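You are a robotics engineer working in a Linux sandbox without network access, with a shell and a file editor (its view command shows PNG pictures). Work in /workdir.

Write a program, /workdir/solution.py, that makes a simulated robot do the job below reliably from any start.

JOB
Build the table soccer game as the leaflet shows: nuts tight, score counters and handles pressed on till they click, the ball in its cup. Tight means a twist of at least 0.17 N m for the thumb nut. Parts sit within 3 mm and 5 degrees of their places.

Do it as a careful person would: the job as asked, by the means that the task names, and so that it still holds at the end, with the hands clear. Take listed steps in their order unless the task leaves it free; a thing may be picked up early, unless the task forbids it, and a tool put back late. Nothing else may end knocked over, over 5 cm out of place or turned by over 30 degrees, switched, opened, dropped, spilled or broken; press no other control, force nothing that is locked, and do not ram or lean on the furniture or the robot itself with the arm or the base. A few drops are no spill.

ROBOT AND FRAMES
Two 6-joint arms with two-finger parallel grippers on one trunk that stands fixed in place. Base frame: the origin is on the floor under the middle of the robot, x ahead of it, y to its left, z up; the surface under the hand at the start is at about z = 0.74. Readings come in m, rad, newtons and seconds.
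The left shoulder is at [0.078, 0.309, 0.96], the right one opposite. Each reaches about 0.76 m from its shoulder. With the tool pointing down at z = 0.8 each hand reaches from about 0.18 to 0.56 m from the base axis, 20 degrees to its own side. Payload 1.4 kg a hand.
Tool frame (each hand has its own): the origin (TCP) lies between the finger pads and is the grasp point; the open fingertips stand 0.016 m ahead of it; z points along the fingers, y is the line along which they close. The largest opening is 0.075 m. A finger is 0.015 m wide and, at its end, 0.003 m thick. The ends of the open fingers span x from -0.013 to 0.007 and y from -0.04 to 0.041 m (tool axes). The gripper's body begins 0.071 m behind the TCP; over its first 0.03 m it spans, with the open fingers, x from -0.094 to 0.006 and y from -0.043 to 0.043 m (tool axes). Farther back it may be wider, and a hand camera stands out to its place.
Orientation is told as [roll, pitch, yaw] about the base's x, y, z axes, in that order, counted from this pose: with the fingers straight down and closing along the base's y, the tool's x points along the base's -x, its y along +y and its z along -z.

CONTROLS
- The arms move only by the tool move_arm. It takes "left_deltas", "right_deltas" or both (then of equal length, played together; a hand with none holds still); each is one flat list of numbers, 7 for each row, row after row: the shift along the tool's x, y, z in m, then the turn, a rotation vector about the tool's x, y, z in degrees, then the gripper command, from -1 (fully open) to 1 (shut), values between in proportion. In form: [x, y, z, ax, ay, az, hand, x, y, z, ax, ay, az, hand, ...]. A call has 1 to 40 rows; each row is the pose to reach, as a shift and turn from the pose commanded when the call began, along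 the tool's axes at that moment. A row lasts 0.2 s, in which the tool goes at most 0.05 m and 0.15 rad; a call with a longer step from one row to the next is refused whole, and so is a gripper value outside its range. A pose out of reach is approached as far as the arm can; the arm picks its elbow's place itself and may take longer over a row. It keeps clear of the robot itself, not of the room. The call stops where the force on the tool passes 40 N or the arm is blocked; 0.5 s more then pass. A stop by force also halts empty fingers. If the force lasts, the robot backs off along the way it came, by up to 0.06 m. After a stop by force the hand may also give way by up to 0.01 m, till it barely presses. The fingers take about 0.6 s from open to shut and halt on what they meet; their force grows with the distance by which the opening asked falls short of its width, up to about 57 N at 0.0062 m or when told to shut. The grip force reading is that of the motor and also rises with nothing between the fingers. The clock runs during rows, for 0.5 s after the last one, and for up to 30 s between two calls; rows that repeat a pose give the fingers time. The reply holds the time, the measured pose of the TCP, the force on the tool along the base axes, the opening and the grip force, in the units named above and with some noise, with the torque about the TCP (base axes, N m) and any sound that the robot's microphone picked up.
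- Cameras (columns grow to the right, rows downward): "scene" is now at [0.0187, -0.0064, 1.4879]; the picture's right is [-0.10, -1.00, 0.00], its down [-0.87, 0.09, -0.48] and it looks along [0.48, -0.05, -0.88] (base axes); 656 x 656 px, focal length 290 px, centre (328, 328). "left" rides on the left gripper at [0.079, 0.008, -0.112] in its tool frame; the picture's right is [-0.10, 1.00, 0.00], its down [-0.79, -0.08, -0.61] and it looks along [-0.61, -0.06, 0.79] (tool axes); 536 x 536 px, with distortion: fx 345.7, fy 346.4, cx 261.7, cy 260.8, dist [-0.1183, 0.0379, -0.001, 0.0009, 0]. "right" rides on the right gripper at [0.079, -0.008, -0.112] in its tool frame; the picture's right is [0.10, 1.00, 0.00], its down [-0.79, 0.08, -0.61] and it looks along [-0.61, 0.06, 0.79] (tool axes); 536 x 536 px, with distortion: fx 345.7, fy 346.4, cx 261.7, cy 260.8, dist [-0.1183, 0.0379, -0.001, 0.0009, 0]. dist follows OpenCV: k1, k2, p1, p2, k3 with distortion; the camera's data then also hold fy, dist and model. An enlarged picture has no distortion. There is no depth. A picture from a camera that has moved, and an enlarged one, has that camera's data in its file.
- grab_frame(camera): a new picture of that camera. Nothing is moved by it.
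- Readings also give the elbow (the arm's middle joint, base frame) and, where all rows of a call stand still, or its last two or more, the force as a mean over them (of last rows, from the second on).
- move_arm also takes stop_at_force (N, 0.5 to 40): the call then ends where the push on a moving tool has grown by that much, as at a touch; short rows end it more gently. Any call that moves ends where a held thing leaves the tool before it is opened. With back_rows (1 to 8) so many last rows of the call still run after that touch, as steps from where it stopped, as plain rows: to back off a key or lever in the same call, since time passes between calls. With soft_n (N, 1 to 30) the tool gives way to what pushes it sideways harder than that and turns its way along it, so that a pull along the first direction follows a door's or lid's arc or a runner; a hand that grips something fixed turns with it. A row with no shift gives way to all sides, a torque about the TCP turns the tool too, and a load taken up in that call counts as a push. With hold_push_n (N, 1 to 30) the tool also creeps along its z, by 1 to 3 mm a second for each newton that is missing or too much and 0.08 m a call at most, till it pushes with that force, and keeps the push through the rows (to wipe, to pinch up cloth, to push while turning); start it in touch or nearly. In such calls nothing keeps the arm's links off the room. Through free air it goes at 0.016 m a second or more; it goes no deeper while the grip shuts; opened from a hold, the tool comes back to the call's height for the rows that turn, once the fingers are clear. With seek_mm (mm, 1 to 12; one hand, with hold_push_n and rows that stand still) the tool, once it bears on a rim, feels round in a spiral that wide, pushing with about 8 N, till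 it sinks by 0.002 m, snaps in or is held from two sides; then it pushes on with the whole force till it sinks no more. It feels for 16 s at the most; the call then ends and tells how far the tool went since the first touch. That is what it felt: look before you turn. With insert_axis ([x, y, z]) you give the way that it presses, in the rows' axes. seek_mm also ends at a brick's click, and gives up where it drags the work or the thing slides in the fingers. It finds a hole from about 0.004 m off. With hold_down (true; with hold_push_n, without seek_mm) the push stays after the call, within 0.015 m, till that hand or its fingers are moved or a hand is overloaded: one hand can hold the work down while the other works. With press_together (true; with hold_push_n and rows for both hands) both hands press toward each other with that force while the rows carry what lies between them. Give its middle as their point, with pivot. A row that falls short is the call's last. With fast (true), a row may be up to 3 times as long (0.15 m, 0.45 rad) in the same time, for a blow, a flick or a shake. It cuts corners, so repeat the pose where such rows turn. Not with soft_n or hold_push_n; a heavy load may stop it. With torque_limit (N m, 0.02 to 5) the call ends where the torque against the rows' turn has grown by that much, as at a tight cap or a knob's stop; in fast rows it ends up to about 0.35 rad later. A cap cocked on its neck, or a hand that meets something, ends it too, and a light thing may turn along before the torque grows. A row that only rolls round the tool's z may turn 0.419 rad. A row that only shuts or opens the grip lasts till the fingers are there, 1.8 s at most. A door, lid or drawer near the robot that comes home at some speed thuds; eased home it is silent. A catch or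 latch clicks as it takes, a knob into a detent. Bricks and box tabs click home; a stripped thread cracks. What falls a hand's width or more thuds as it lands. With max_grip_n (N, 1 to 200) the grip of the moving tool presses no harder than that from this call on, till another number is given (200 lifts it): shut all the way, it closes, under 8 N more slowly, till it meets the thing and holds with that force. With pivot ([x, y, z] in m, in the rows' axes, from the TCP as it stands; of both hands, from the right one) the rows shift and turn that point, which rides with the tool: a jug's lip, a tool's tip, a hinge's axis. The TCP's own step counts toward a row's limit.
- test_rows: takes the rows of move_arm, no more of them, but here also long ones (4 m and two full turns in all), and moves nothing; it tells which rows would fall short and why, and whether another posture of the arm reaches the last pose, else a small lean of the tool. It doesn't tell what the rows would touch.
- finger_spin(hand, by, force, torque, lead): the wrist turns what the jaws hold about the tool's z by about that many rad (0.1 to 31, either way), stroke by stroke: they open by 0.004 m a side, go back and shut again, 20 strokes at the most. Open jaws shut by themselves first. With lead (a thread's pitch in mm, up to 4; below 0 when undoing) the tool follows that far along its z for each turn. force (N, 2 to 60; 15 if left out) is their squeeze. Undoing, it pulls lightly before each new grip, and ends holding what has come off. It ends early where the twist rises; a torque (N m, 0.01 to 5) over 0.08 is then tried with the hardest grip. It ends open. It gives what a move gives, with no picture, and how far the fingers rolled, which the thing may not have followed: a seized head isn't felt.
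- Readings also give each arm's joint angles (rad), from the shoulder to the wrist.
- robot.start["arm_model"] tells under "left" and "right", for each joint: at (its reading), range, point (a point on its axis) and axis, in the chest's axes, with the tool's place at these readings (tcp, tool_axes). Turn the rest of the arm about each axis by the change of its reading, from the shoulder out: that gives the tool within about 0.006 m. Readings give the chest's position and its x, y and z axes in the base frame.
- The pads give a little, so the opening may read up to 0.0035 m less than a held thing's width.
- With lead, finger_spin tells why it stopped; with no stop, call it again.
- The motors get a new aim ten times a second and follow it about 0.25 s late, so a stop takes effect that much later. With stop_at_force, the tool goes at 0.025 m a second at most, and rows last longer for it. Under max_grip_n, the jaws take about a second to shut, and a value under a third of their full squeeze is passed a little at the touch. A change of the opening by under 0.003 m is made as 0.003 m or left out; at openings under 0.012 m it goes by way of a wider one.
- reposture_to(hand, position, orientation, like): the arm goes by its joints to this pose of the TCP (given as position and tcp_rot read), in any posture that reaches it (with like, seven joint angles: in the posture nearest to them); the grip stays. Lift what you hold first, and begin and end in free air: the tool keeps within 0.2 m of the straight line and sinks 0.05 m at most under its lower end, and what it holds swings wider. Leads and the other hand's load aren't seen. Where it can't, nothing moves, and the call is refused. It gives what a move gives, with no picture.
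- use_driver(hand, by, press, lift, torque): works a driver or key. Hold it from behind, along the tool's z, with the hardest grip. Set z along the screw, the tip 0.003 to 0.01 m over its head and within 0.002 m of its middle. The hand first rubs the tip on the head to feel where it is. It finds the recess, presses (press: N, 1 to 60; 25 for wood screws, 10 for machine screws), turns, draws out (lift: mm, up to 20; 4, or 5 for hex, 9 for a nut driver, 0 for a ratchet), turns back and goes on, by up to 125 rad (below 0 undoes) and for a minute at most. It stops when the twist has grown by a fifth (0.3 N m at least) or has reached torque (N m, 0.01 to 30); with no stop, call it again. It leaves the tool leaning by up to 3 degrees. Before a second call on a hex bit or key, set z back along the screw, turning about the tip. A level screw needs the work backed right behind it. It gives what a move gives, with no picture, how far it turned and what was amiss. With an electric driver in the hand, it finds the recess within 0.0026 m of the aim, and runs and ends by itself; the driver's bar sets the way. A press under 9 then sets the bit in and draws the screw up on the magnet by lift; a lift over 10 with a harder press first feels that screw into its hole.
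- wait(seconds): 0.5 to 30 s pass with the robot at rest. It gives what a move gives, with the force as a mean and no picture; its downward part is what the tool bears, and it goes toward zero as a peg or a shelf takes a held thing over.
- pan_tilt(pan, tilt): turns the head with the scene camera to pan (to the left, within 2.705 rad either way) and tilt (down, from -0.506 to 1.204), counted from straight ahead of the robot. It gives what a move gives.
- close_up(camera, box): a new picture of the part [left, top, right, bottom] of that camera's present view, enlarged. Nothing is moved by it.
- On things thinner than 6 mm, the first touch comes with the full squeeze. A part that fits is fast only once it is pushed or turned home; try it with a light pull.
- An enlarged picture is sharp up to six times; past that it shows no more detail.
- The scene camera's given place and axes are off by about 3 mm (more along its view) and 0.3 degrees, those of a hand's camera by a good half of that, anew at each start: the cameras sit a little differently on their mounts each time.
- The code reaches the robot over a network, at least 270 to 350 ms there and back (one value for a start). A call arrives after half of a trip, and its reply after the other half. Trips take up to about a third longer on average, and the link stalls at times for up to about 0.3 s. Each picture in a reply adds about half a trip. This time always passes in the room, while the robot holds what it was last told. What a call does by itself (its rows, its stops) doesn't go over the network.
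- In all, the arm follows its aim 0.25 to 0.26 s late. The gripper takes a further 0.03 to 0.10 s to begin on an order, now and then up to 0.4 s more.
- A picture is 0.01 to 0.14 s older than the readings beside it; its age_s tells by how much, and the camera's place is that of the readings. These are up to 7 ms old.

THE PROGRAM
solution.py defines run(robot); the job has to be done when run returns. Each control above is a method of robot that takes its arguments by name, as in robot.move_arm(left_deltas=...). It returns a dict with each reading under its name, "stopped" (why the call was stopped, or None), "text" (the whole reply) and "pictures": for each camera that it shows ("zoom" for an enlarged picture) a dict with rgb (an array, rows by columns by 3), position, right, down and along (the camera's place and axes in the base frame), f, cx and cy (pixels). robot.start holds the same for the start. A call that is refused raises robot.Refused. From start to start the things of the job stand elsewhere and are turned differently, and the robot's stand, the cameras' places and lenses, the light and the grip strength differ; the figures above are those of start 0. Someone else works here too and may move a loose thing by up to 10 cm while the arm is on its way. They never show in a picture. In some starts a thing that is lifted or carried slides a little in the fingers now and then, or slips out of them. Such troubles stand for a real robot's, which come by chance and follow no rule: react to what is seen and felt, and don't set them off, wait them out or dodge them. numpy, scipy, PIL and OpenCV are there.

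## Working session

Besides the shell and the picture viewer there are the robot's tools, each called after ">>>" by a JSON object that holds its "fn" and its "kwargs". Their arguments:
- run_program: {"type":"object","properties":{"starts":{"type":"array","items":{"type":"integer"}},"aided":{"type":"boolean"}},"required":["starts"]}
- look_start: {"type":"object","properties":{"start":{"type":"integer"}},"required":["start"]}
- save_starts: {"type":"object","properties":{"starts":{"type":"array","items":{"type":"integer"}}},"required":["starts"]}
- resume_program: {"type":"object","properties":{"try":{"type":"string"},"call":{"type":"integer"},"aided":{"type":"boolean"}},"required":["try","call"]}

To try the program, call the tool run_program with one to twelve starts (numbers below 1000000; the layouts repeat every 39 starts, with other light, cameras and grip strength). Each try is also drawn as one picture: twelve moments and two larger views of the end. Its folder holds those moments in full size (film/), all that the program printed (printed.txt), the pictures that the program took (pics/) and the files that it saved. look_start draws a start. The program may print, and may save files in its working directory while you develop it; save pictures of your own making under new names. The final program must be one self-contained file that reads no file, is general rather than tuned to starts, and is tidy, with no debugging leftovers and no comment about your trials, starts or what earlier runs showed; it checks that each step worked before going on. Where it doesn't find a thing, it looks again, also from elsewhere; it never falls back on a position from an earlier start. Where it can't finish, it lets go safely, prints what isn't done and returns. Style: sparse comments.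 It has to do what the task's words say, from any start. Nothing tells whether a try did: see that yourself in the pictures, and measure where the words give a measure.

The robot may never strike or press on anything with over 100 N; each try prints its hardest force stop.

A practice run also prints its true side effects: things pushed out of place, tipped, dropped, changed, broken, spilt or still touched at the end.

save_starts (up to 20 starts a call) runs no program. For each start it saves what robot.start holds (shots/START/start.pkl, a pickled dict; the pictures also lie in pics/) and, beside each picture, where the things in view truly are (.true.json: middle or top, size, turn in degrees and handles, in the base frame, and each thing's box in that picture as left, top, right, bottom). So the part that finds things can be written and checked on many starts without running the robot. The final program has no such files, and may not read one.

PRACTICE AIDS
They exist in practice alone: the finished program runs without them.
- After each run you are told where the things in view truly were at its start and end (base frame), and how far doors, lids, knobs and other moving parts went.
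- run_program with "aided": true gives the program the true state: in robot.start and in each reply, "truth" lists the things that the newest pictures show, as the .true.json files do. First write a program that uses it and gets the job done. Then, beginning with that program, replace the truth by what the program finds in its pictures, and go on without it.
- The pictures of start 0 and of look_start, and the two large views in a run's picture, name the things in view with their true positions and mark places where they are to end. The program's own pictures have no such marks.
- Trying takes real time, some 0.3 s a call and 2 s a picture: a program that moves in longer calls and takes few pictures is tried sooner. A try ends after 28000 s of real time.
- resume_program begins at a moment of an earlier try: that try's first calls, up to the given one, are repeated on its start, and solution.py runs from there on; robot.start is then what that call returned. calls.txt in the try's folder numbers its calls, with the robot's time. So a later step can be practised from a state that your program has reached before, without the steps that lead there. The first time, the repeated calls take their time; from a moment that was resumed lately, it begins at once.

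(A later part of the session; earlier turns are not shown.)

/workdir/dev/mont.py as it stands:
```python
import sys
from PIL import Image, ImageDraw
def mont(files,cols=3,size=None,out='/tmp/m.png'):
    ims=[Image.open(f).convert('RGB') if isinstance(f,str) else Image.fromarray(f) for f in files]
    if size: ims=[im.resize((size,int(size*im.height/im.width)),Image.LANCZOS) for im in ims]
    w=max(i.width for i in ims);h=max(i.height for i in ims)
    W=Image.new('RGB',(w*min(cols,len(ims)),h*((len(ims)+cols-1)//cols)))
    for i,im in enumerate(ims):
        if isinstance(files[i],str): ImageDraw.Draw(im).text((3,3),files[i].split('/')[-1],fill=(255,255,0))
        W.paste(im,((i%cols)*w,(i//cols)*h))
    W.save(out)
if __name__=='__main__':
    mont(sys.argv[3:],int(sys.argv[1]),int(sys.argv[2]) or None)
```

View /tmp/m2.png

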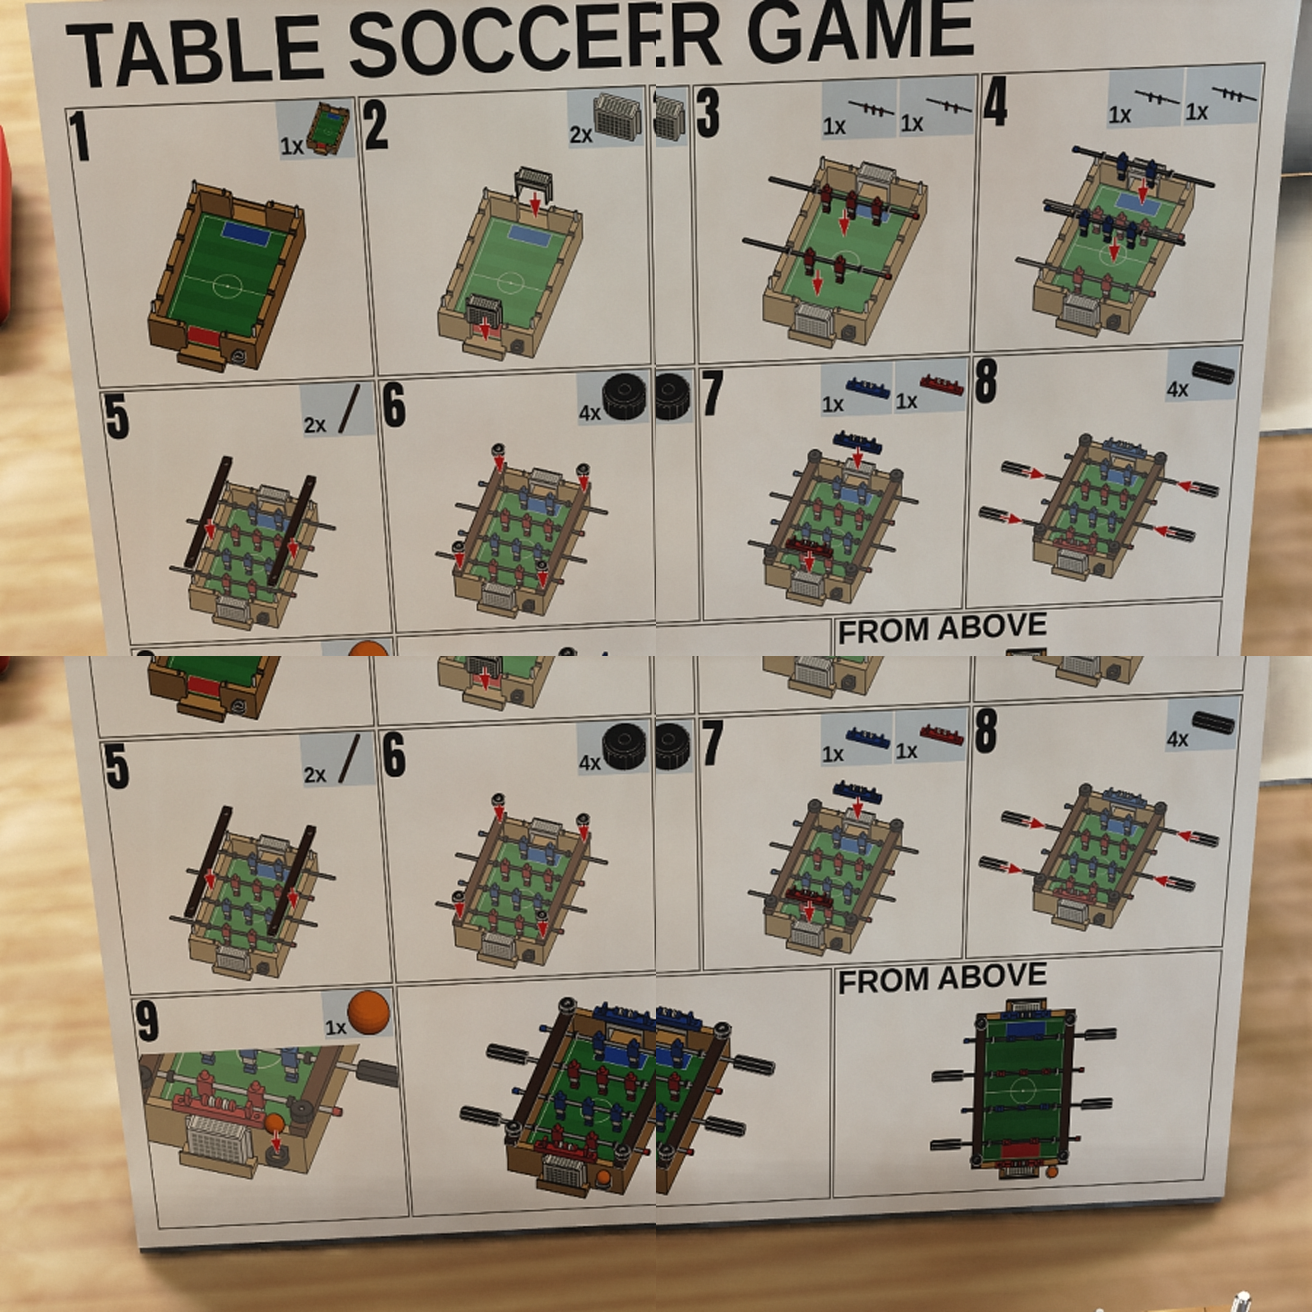

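View /tmp/m.png

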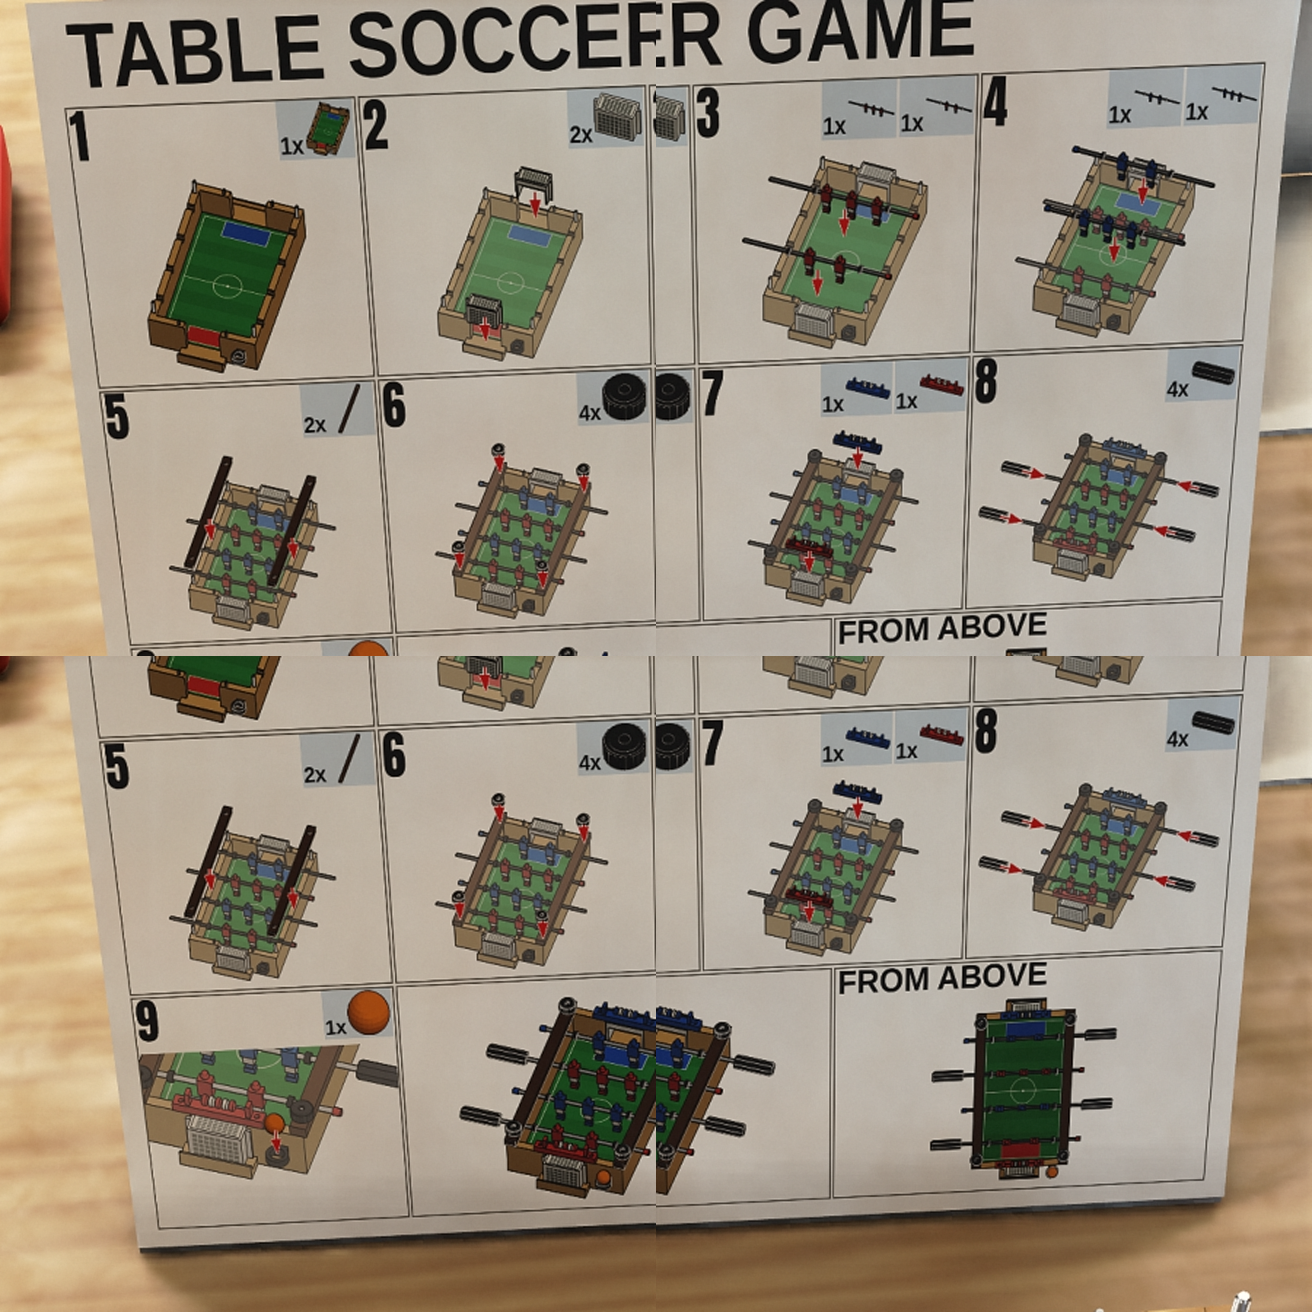

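```bash
cd /workdir; ls runs/004_start0/pics | grep png | tr '\n' ' '
```

```text
000_left.png 000_right.png 000_scene.png 003_zoom.png 004_right.png 008_zoom.png 009_right.png 012_zoom.png 013_right.png 017_zoom.png 018_right.png 021_zoom.png 022_right.png 026_zoom.png 027_right.png 031_zoom.png 032_right.png 035_zoom.png 037_right.png 041_zoom.png 042_right.png 046_zoom.png 047_right.png 050_zoom.png 051_right.png 055_zoom.png 056_right.png 060_zoom.png 061_right.png 064_zoom.png 065_right.png 069_zoom.png 070_right.png 074_zoom.png 075_right.png 079_zoom.png 080_right.png 084_zoom.png 085_right.png 086_zoom.png 
```

```bash
cd /workdir; df -h . | tail -1; d=runs/004_start0/pics; f=($(ls $d/*_zoom.png)); python3 dev/mont.py 3 0 ${f[@]:0:9}; cp /tmp/m.png /tmp/m2.png;  python3 dev/mont.py 3 0 ${f[@]:9:8} ${f[18]}
```

```text
/dev/vda        252G  1.4G   80G   2% /
```

View /tmp/m2.png

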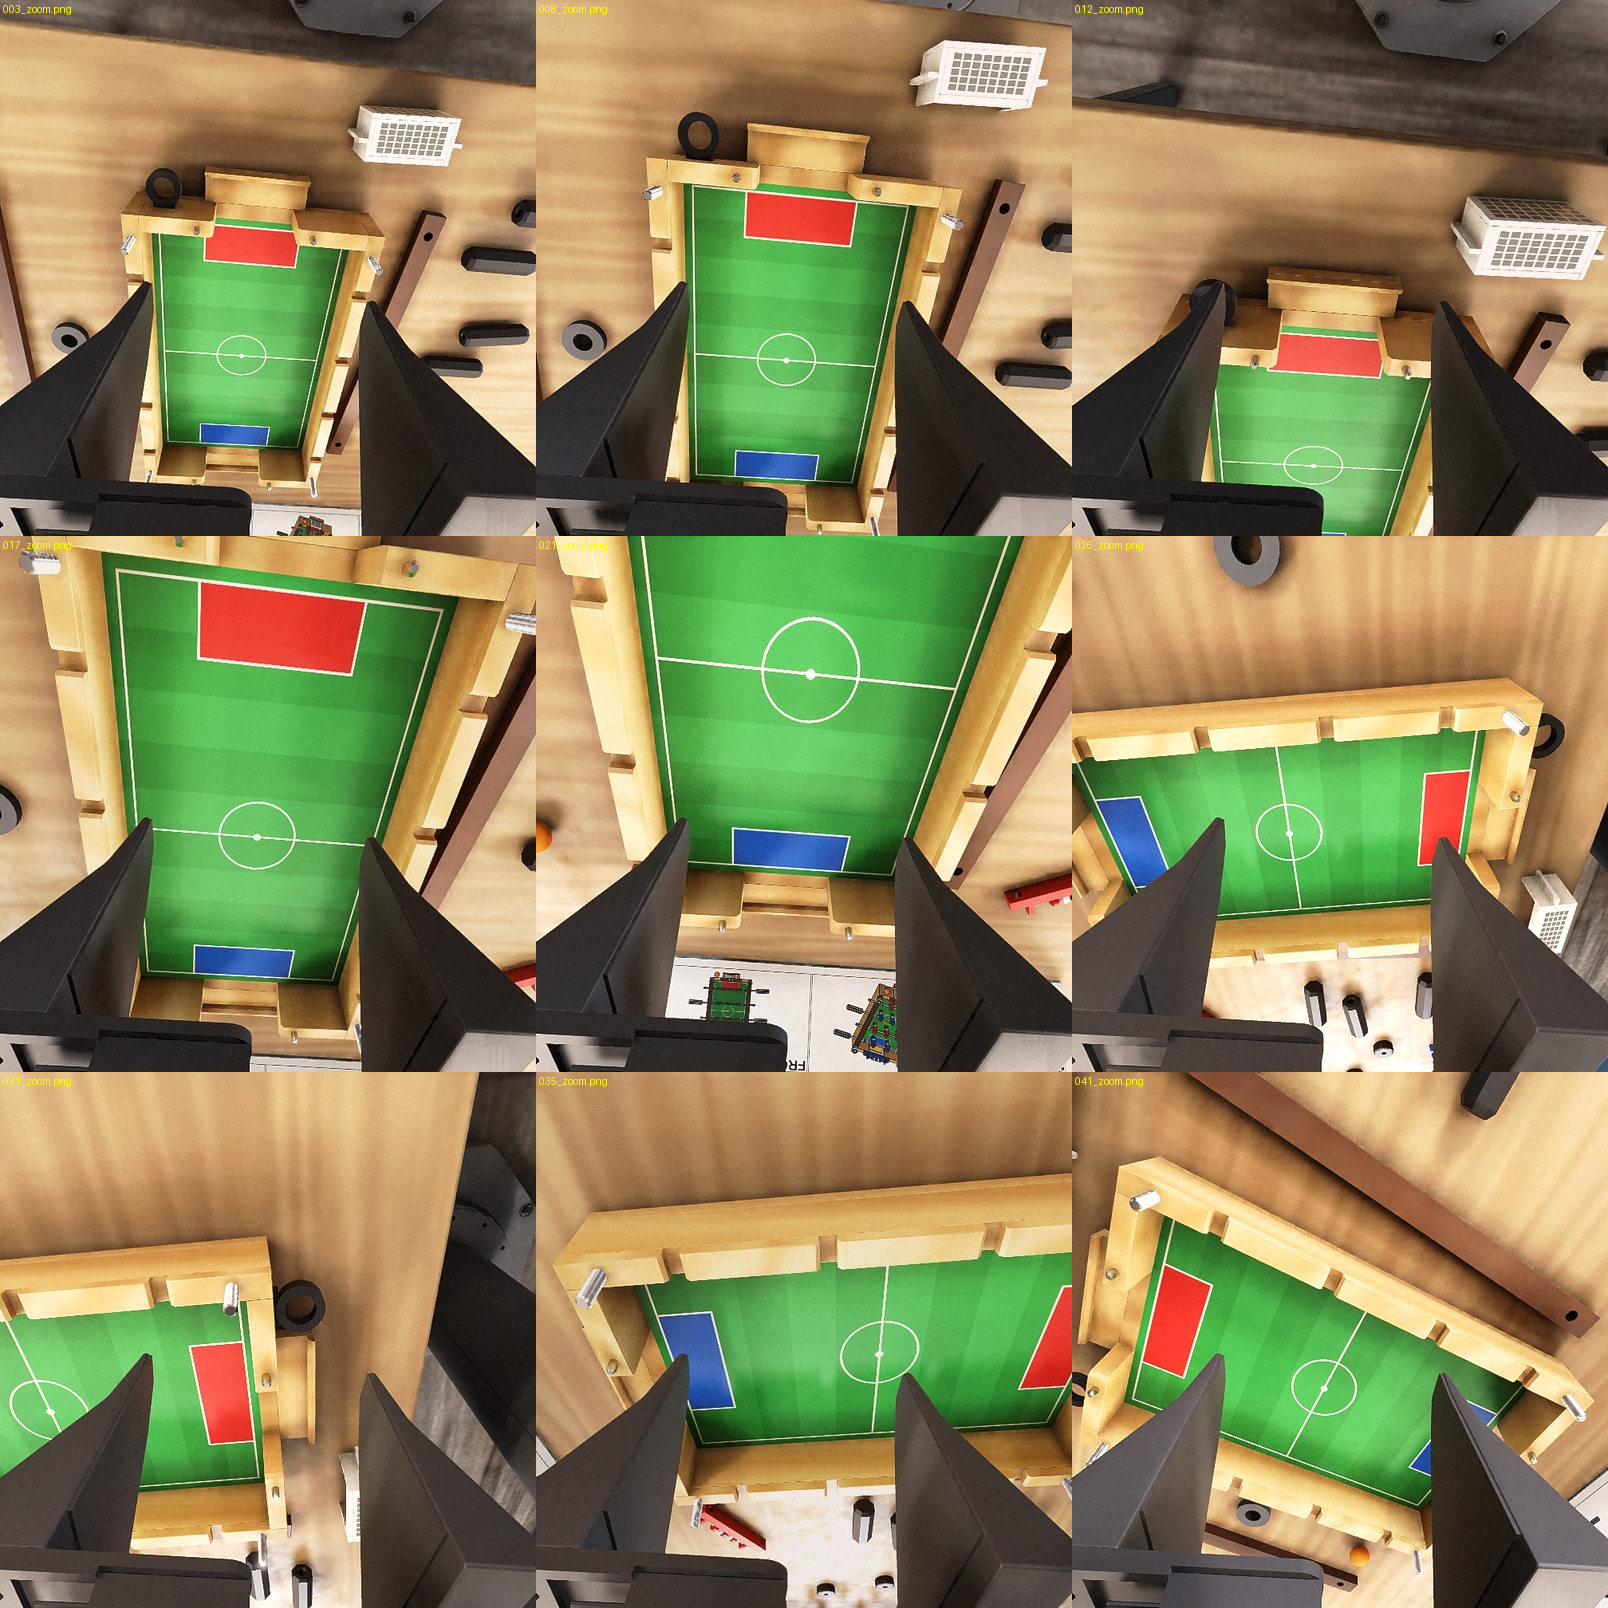

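View /tmp/m.png

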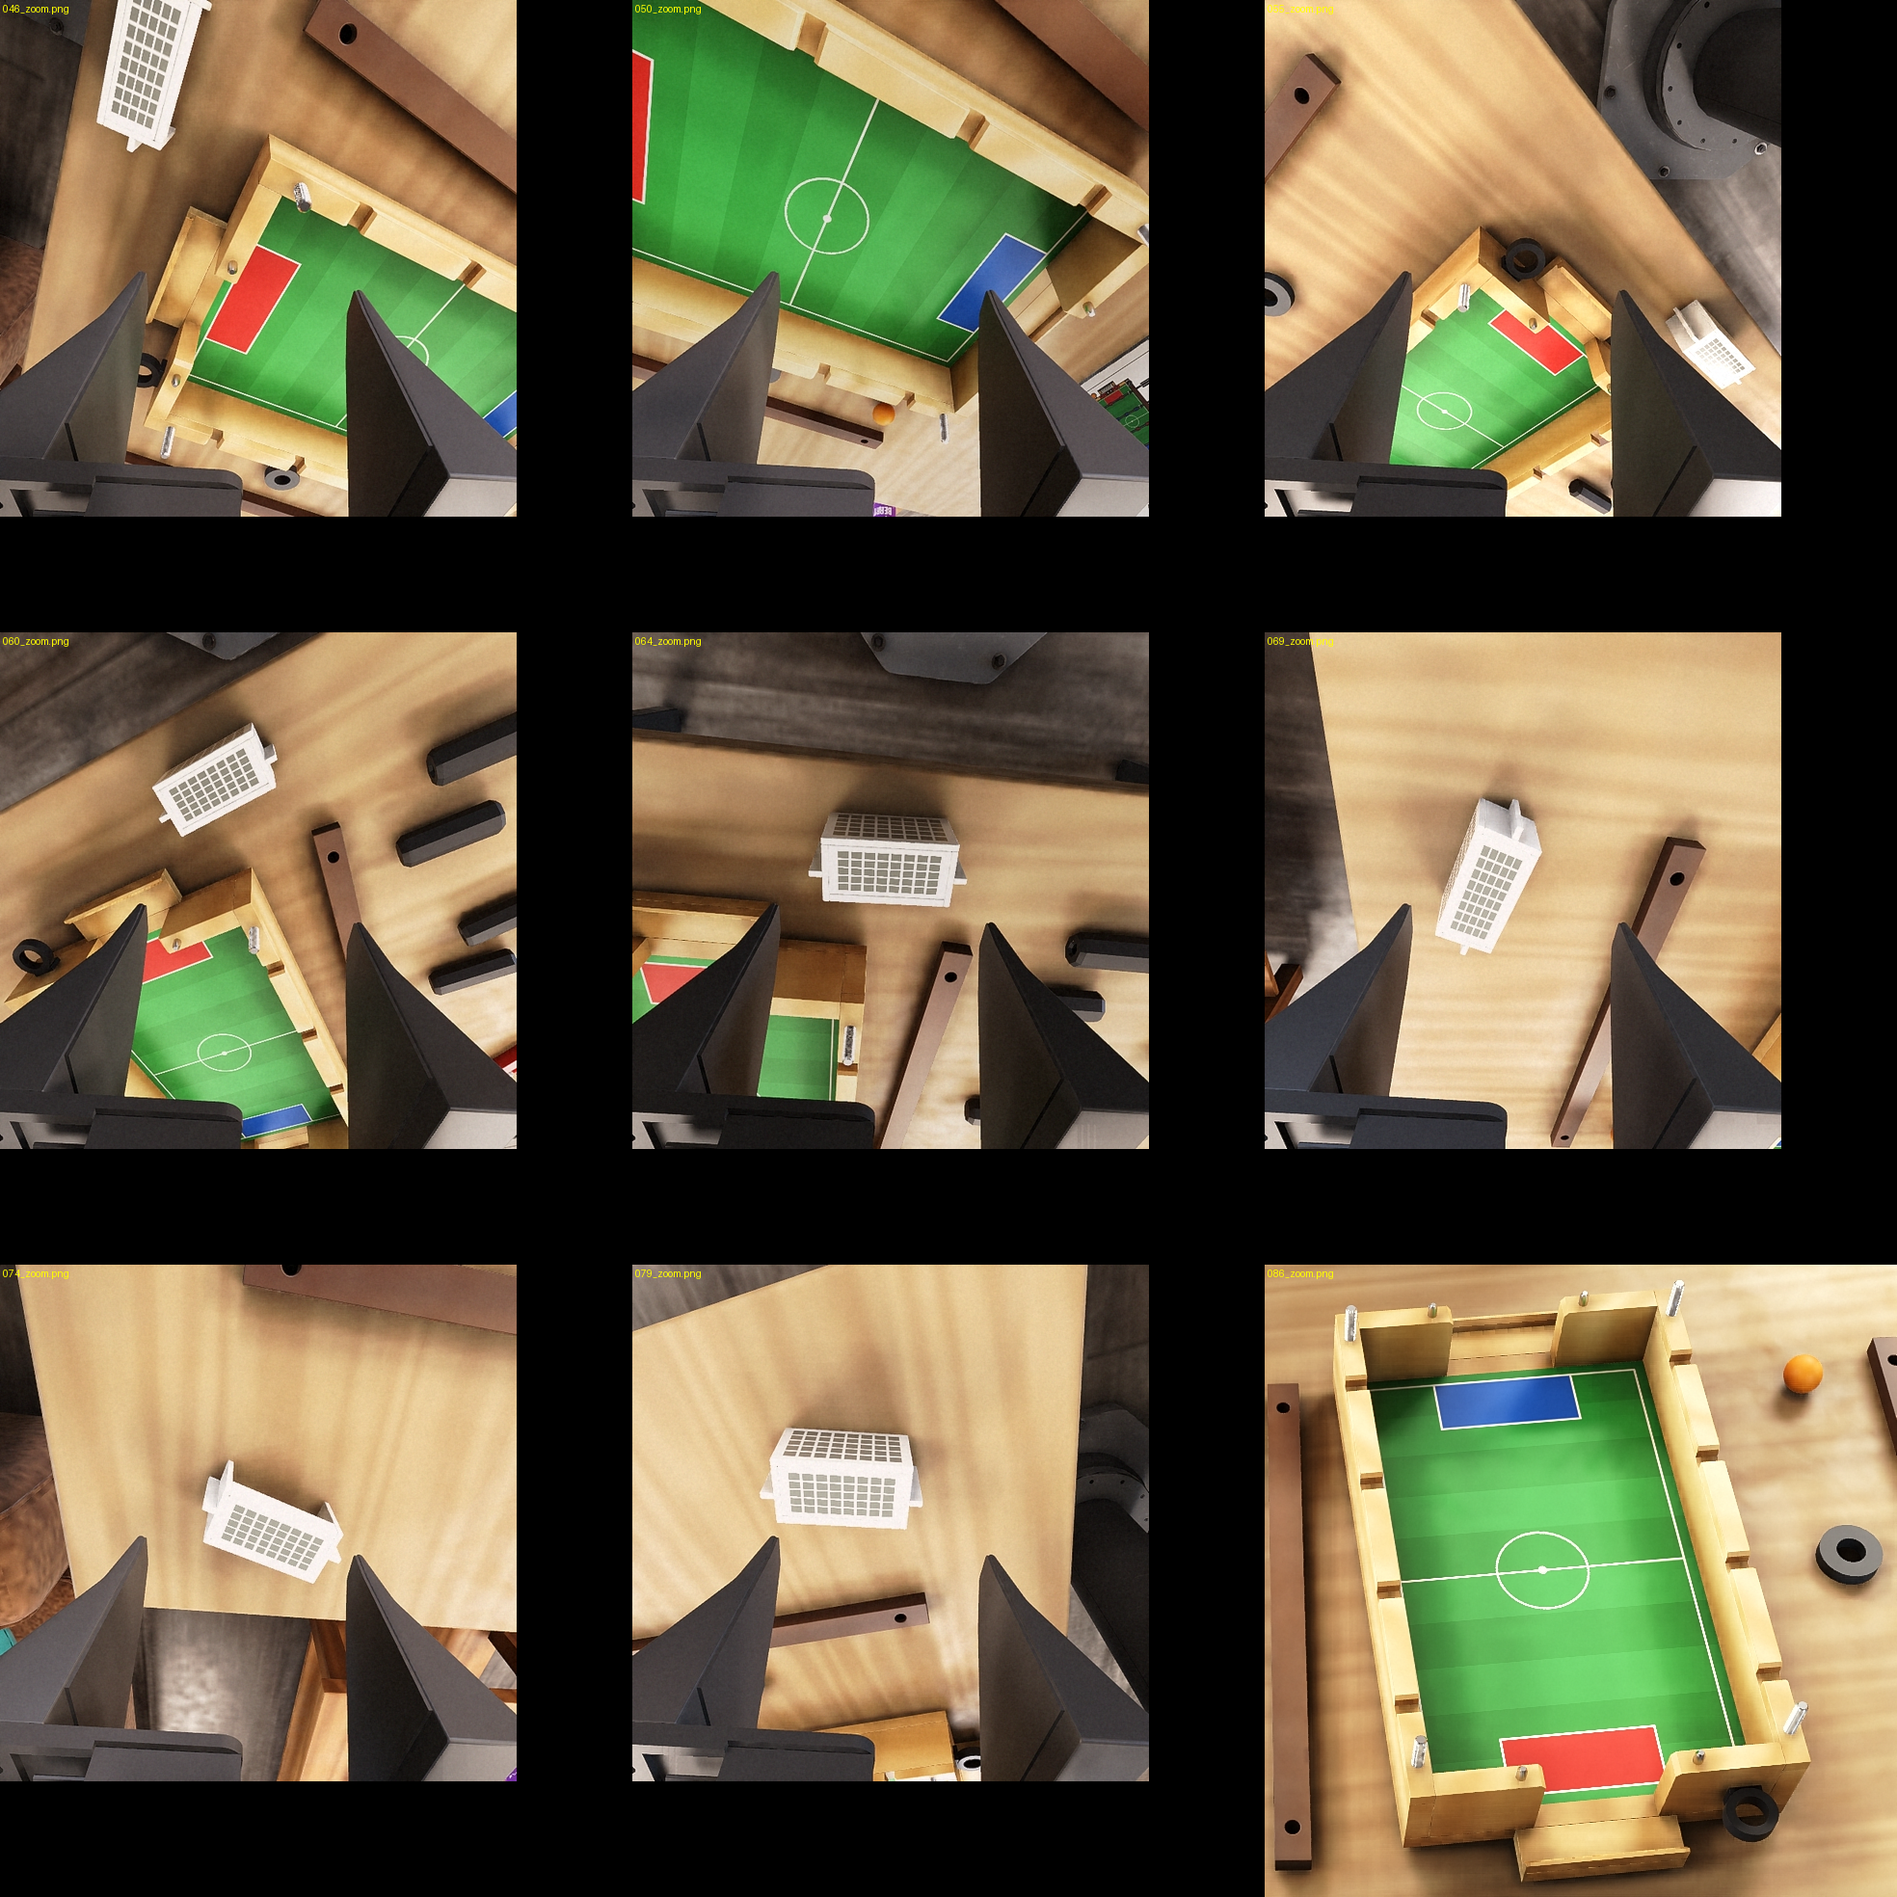

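```bash
cd /workdir; cat > dev/vt.py <<'E'
import numpy as np, json, cv2, glob, pickle
from PIL import Image
np.set_printoptions(precision=4,suppress=True,linewidth=160)
def load(f):
    c=json.load(open(f[:-4]+'.json')); c['rgb']=np.array(Image.open(f).convert('RGB')); return c
def ray(c,u,v):
    return np.array(c['right'])*(u-c['cx'])/c['f']+np.array(c['down'])*(v-c['cy'])/c['f']+np.array(c['along'])
def onz(c,u,v,z):
    d=ray(c,u,v); p=np.array(c['position']); return p+d*(z-p[2])/d[2]
def crop(img,box,k,step=10):
    x0,y0,x1,y1=box
    im=cv2.resize(img[y0:y1,x0:x1],None,fx=k,fy=k,interpolation=cv2.INTER_CUBIC)
    for x in range(-(-x0//step)*step,x1,step):
        X=int((x-x0+.5)*k); cv2.line(im,(X,0),(X,6),(0,255,255),1)
        if x%(2*step)==0: cv2.putText(im,str(x),(X-10,18),0,.35,(0,255,255),1)
    for y in range(-(-y0//step)*step,y1,step):
        Y=int((y-y0+.5)*k); cv2.line(im,(0,Y),(6,Y),(0,255,255),1)
        if y%(2*step)==0: cv2.putText(im,str(y),(8,Y+4),0,.35,(0,255,255),1)
    return im
E
python3 -c "
import sys; sys.path.insert(0,'dev')
from vt import *
c=load('runs/004_start0/pics/086_zoom.png')
k=1968/1932
def P(n,x,y,z):
    print(n,(onz(c,x*k-1312,y*k-1312,z)-[0.509,-0.195,0.74])*1000)
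for z in (0.748,):
  P('centre',1571,1598,z);P('corner far right',1665,1395,z);P('mid right',1714,1587,z);P('circ',1618,1598,z)
  P('blue',1462,1413,z);P('blue',1468,1455,z);P('blue',1609,1444,z);P('blue',1600,1400,z);P('red',1528,1772,z);P('red',1686,1757,z)
  P('inner corner',1673,1384,z)
P('outer nl bottom',1430,1881,0.74)
for z in (0.79,0.795,0.80):
  P('outer nl top',1436,1829,z);P('outer nr top',1843,1794,z);P('outer fl top',1360,1339,z)
  P('slot',1744,1698+0,z);P('slotR1',1802,1701,z);P('slotR2',1772,1588,z);P('slotR3',1743,1478,z);P('slotR4',1713,1380,z)
  P('mouth',1572,1812,z);P('mouth',1702,1802,z)
for n,x,y in (('nl',1447,1772),('nr',1835,1738),('fl',1376,1333),('fr',1711,1307)): P('stud'+n,x,y,0.821)
for n,x,y in (('nl',1551,1801),('nr',1732,1786),('fl',1460,1330),('fr',1613,1317)): P('pin'+n,x,y,0.805)
P('ledge',1551,1916,0.74);P('ledge',1715,1901,0.74);P('cup',1785,1843,0.775)
"

```

```text
centre [ 1.3913 -0.141   8.    ]
corner far right [132.927  -76.8691   8.    ]
mid right [  0.9207 -76.5195   8.    ]
circ [ -1.0301 -24.7551   8.    ]
blue [131.1828  39.1766   8.    ]
blue [101.2267  40.1133   8.    ]
blue [101.2345 -38.9177   8.    ]
blue [132.9158 -39.6465   8.    ]
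red [-99.5436  39.0929   8.    ]
red [-98.8297 -40.7777   8.    ]
inner corner [140.4521 -82.9943   8.    ]
outer nl bottom [-150.2484   94.4583    0.    ]
outer nl top [-147.1321   94.5064   50.    ]
outer nr top [-147.6092  -96.4373   50.    ]
outer fl top [152.712   95.5568  50.    ]
slot [-91.8575 -62.0972  50.    ]
slotR1 [-96.2308 -89.4083  50.    ]
slotR2 [-30.3846 -90.0904  50.    ]
slotR3 [ 38.7671 -90.9116  50.    ]
slotR4 [105.2965 -89.4778  50.    ]
mouth [-144.5682   30.6967   50.    ]
mouth [-145.3193  -30.2581   50.    ]
outer nl top [-149.5906   95.1805   55.    ]
outer nr top [-150.0644  -94.3952   55.    ]
outer fl top [148.1052  96.2234  55.    ]
slot [-94.7121 -60.3012  55.    ]
slotR1 [-99.0541 -87.4165  55.    ]
slotR2 [-33.6796 -88.0937  55.    ]
slotR3 [ 34.9767 -88.9091  55.    ]
slotR4 [101.0294 -87.4855  55.    ]
mouth [-147.0451   31.828    55.    ]
mouth [-147.7908  -28.6901   55.    ]
outer nl top [-152.0492   95.8546   60.    ]
outer nr top [-152.5195  -92.3531   60.    ]
outer fl top [143.4984  96.89    60.    ]
slot [-97.5667 -58.5051  60.    ]
slotR1 [-101.8773  -85.4248   60.    ]
slotR2 [-36.9745 -86.0971  60.    ]
slotR3 [ 31.1863 -86.9065  60.    ]
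slotR4 [ 96.7623 -85.4933  60.    ]
mouth [-149.5221   32.9593   60.    ]
mouth [-150.2624  -27.1221   60.    ]
studnl [-134.5451   89.9438   81.    ]
studnr [-134.3624  -87.2999   81.    ]
studfl [127.4444  90.9215  81.    ]
studfr [128.2023 -86.6979  81.    ]
pinnl [-145.5129   42.6159   65.    ]
pinnr [-145.9641  -40.9068   65.    ]
pinfl [139.9816  43.6576  65.    ]
pinfr [141.1193 -39.4119  65.    ]
ledge [-174.273    39.1071    0.    ]
ledge [-174.2316  -40.9174    0.    ]
cup [-163.0165  -69.0986   35.    ]
```

```bash
mkdir -p /workdir/src; cd /workdir; cat > src/a_base.py <<'E'
"""Builds the table soccer game with two arms, guided by the hand cameras."""
import itertools

import cv2
import numpy as np
from scipy.spatial.transform import Rotation

MM = 1e-3
TABLE = 0.74
X, Y, Z = np.eye(3)
DOWN = np.diag([-1.0, 1.0, -1.0])
norm = np.linalg.norm
rad = np.radians


# ---------------------------------------------------------------- frames

def turn(w):
    return cv2.Rodrigues(np.asarray(w, float))[0]


def rotvec(R):
    return Rotation.from_matrix(R).as_rotvec()


def frame(p=(0, 0, 0), R=None):
    T = np.eye(4)
    T[:3, 3] = p
    if R is not None:
        T[:3, :3] = R
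    return T


def flat(x, y, yaw, z=TABLE):
    return frame((x, y, z), turn(Z * yaw))


def inv(T):
    return frame(-T[:3, :3].T @ T[:3, 3], T[:3, :3].T)


def put(T, P):
    return np.asarray(P, float) @ T[:3, :3].T + T[:3, 3]


def shifted(T, d):
    return frame(T[:3, 3] + d, T[:3, :3])


def nudge(T, v):
    return T @ frame(v[:3], turn(v[3:]))


def gap(A, B):
    """The shift and turn, in A's axes, that lead from A to B."""
    D = inv(A) @ B
    return np.r_[D[:3, 3], rotvec(D[:3, :3])]


def yaw_of(T):
    return np.arctan2(T[1, 0], T[0, 0])


def wrap(a):
    return (a + np.pi) % (2 * np.pi) - np.pi


def unit(v):
    return v / np.maximum(norm(v, axis=-1, keepdims=True), 1e-12)
E
cat > src/b_solid.py <<'E'


# ---------------------------------------------------------------- solid models (dimensions in mm)

def box(x0, x1, y0, y1, z0, z1):
    return np.array([[(x0, y0, z), (x1, y0, z), (x1, y1, z), (x0, y1, z)] for z in (z0, z1)], float)


def lathe(profile, at=(0, 0, 0), axis=2, sides=16):
    """A convex body of revolution from (height, radius) pairs."""
    a = (np.arange(sides) + 0.5) * 2 * np.pi / sides
    rings = np.array([np.c_[r * np.cos(a), r * np.sin(a), np.full(sides, h)] for h, r in profile])
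    return np.roll(rings, axis - 2, axis=2) + at


def circle(r, at=(0, 0, 0), axis=2, sides=24):
    ring = lathe([(0, r)], at, axis, sides)[0]
    return list(zip(ring, np.roll(ring, -1, 0)))


def outline(*corners):
    return list(zip(corners[:-1], corners[1:]))


class Body:
    """Convex solids, with sample points on their edges and on marks drawn on them."""

    def __init__(self, solids, marks=(), stripes=(), step=4.0):
        self.solids = [np.asarray(s, float) * MM for s in solids]
        planes, self.first, edges = [], [], []
        for s in self.solids:
            mid, nxt = s.mean((0, 1)), np.roll(s, -1, 1)
            side = unit(np.cross(nxt[1:] - s[:-1], s[1:] - nxt[:-1]))
            side *= np.sign(np.sum(side * (s[:-1] + nxt[1:] - 2 * mid), -1))[..., None]
            caps = [unit(np.cross(r[1] - r[0], r[2] - r[0])) for r in (s[0], s[-1])]
            caps = [n * np.sign(n @ (r[0] - mid)) for n, r in zip(caps, (s[0], s[-1]))]
            normals = np.r_[side.reshape(-1, 3), caps]
            self.first.append(sum(map(len, planes)))
            planes.append(np.c_[normals, -(s.reshape(-1, 3) @ normals.T).max(0)])
            bands = [np.tile(caps[0], (s.shape[1], 1)), *side, np.tile(caps[1], (s.shape[1], 1))]
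            for i, ring in enumerate(s):
                edges += zip(ring, nxt[i], bands[i], bands[i + 1], itertools.repeat(0))
                if i:
                    edges += zip(s[i - 1], ring, bands[i], np.roll(bands[i], 1, 0), itertools.repeat(0))
        self.planes = np.concatenate(planes)
        for kind, lines in ((1, marks), (2, stripes)):
            edges += [(np.array(a) * MM, np.array(b) * MM, Z, Z, kind) for a, b in lines]
        rows = []
        for a, b, n1, n2, kind in edges:
            n = int(norm(b - a) / (step * MM) + 0.613) or 1
            rows += [np.r_[a + (b - a) * (i + 0.5) / n, unit(b - a), n1, n2, kind, norm(b - a) / n]
                     for i in range(n)]
        rows = np.array(rows)
        p, n1, n2 = rows[:, :3], rows[:, 6:9], rows[:, 9:12]
        covered = self.inside(p + (n1 - n2) * 2e-4) != self.inside(p + (n2 - n1) * 2e-4)
        buried = self.inside(p + (n1 + n2) * 2e-4)
        square = np.abs(np.sum(n1 * n2, 1)) < 0.1
        rows = rows[(rows[:, 12] > 0) | ~(buried | (covered & square))]
        self.p, self.dir, self.n1, self.n2 = (rows[:, i:i + 3] for i in (0, 3, 6, 9))
        self.kind, self.length = rows[:, 12].astype(int), rows[:, 13]
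        self.sharp = np.sum(self.n1 * self.n2, 1) < 0.3
        self.corners = np.concatenate([s.reshape(-1, 3) for s in self.solids])
        self.low, self.high = self.corners.min(0), self.corners.max(0)

    def distance(self, P):
        """A lower bound of each point's distance from the body; negative inside."""
        s = P @ self.planes[:, :3].T + self.planes[:, 3]
        return np.maximum.reduceat(s, self.first, 1).min(1)

    def inside(self, P):
        return self.distance(P) < 0

    def hides(self, P, eye, grow):
        sp = (P @ self.planes[:, :3].T + (self.planes[:, 3] - grow)).astype(np.float32)
        se = (self.planes[:, :3] @ eye + self.planes[:, 3] - grow).astype(np.float32)
        t = sp / (sp - se + 1e-12)
        enter = np.where(sp > 0, np.where(se > 0, 2, t), 0)
        leave = np.where((se > 0) & (sp <= 0), t, 1)
        return (np.maximum.reduceat(enter, self.first, 1) < np.minimum.reduceat(leave, self.first, 1)).any(1)

    def seen(self, eye):
        """The samples that form a visible edge from this eye point, and which of them are outlines."""
        v = eye - self.p
        f1, f2 = np.sum(v * self.n1, 1) > 0, np.sum(v * self.n2, 1) > 0
        i = np.flatnonzero((f1 != f2) | (self.sharp & f1) | (self.kind > 0))
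        i = i[~self.hides(self.p[i], eye, -0.15 * MM)]
        return i, (f1 != f2)[i]
E
cat > dev/casefit.py <<'E'
import sys; sys.path.insert(0,'/workdir/dev')
for f in ('a_base','b_solid'): exec(open(f'/workdir/src/{f}.py').read())
from vt import *
G=dict(L=150,W=95,Li=140,Wi=83,H=54,hf=8,a=132,b=76.5,r=24.5,bx=100.5,by=39.5,s1=33.5,s2=100.5,sw=3.5,sz=44,sx=131,sy=89,sr=3,sh=81,px=145,py=42,pr=2,ph=62,m=30,lx=175.5,ly=40,lt=172.5,lh=14,cx=-163,cy=-69,cr=12,ci=7.5,c0=28,c1=36,H2=54)
def case(g):
    class o: pass
    o.__dict__; g=type('g',(),g)
    S=[]
    for s in (1,-1):
        ys=sorted((s*g.Wi,s*g.W))
        S.append(box(-g.L,g.L,*ys,0,g.sz))
        xs=[-g.L,-g.s2-g.sw,-g.s2+g.sw,-g.s1-g.sw,-g.s1+g.sw,g.s1-g.sw,g.s1+g.sw,g.s2-g.sw,g.s2+g.sw,g.L]
        for i in range(5): S.append(box(xs[2*i],xs[2*i+1],*ys,g.sz,g.H))
        for e in (1,-1):
            S.append(box(*sorted((e*g.Li,e*g.L)),*sorted((s*g.m,s*g.Wi)),0,g.H2))
            S.append(lathe([(g.H,g.sr),(g.sh,g.sr)],(e*g.sx,s*g.sy,0),sides=12))
            S.append(lathe([(g.H,g.pr),(g.ph,g.pr)],(e*g.px,s*g.py,0),sides=12))
        S.append(box(*sorted((s*g.L,s*g.lt)),-g.ly,g.ly,0,g.hf))
        S.append(box(*sorted((s*g.lt,s*g.lx)),-g.ly,g.ly,0,g.lh))
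    S.append(box(-g.L,g.L,-g.Wi,g.Wi,0,g.hf))
    S.append(lathe([(g.c0,g.cr),(g.c1,g.cr)],(g.cx,g.cy,0)))
    z=g.hf+.2
    st=outline((g.a,g.b,z),(-g.a,g.b,z),(-g.a,-g.b,z),(g.a,-g.b,z),(g.a,g.b,z))+[((0,-g.b,z),(0,g.b,z))]+circle(g.r,(0,0,z),sides=48)
    mk=circle(g.ci,(g.cx,g.cy,g.c1))
    for e in (1,-1):
        st+=outline((e*g.a,g.by,z),(e*g.bx,g.by,z),(e*g.bx,-g.by,z),(e*g.a,-g.by,z))
        mk+=[((e*g.Li,-g.Wi,z),(e*g.Li,g.Wi,z)),((-g.Li,e*g.Wi,z),(g.Li,e*g.Wi,z))]
    return Body(S,mk,st)
def camT(c): 
    R=np.array([c['right'],c['down'],c['along']]).T; u,_,v=np.linalg.svd(R); return frame(c['position'],u@v)
def proj(c,Tc,P):
    q=put(Tc,P); return q[:,:2]/q[:,2:]*c['f']+[c['cx']-.5,c['cy']-.5]
def draw(c,Tc,B,k=2):
    im=cv2.resize(c['rgb'],None,fx=k,fy=k,interpolation=cv2.INTER_CUBIC)
    i,_=B.seen(inv(Tc)[:3,3]); i=i[put(Tc,B.p[i])[:,2]>0.02]
    a=(proj(c,Tc,B.p[i]-B.dir[i]*B.length[i,None]*.25)+.5)*k-.5; b=(proj(c,Tc,B.p[i]+B.dir[i]*B.length[i,None]*.25)+.5)*k-.5
    for p,q in zip(a,b):
        if np.abs(p).max()<5000: cv2.line(im,tuple((p*16).astype(int)),tuple((q*16).astype(int)),(0,0,255),1,cv2.LINE_AA,4)
    return im
if __name__=='__main__':
    B=case(G); print(len(B.p),len(B.planes))
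    fs=sorted(glob.glob('/workdir/runs/004_start0/pics/*_zoom.png'))
    from mont import mont
    ims=[]
    for f in [fs[i] for i in (0,3,5,8,11,18)]:
        c=load(f); ims.append(draw(c,inv(camT(c))@flat(.509,-.195,0),B,1))
    mont(ims,3,536)
E
python3 dev/casefit.py
```

```text
2384 256
```

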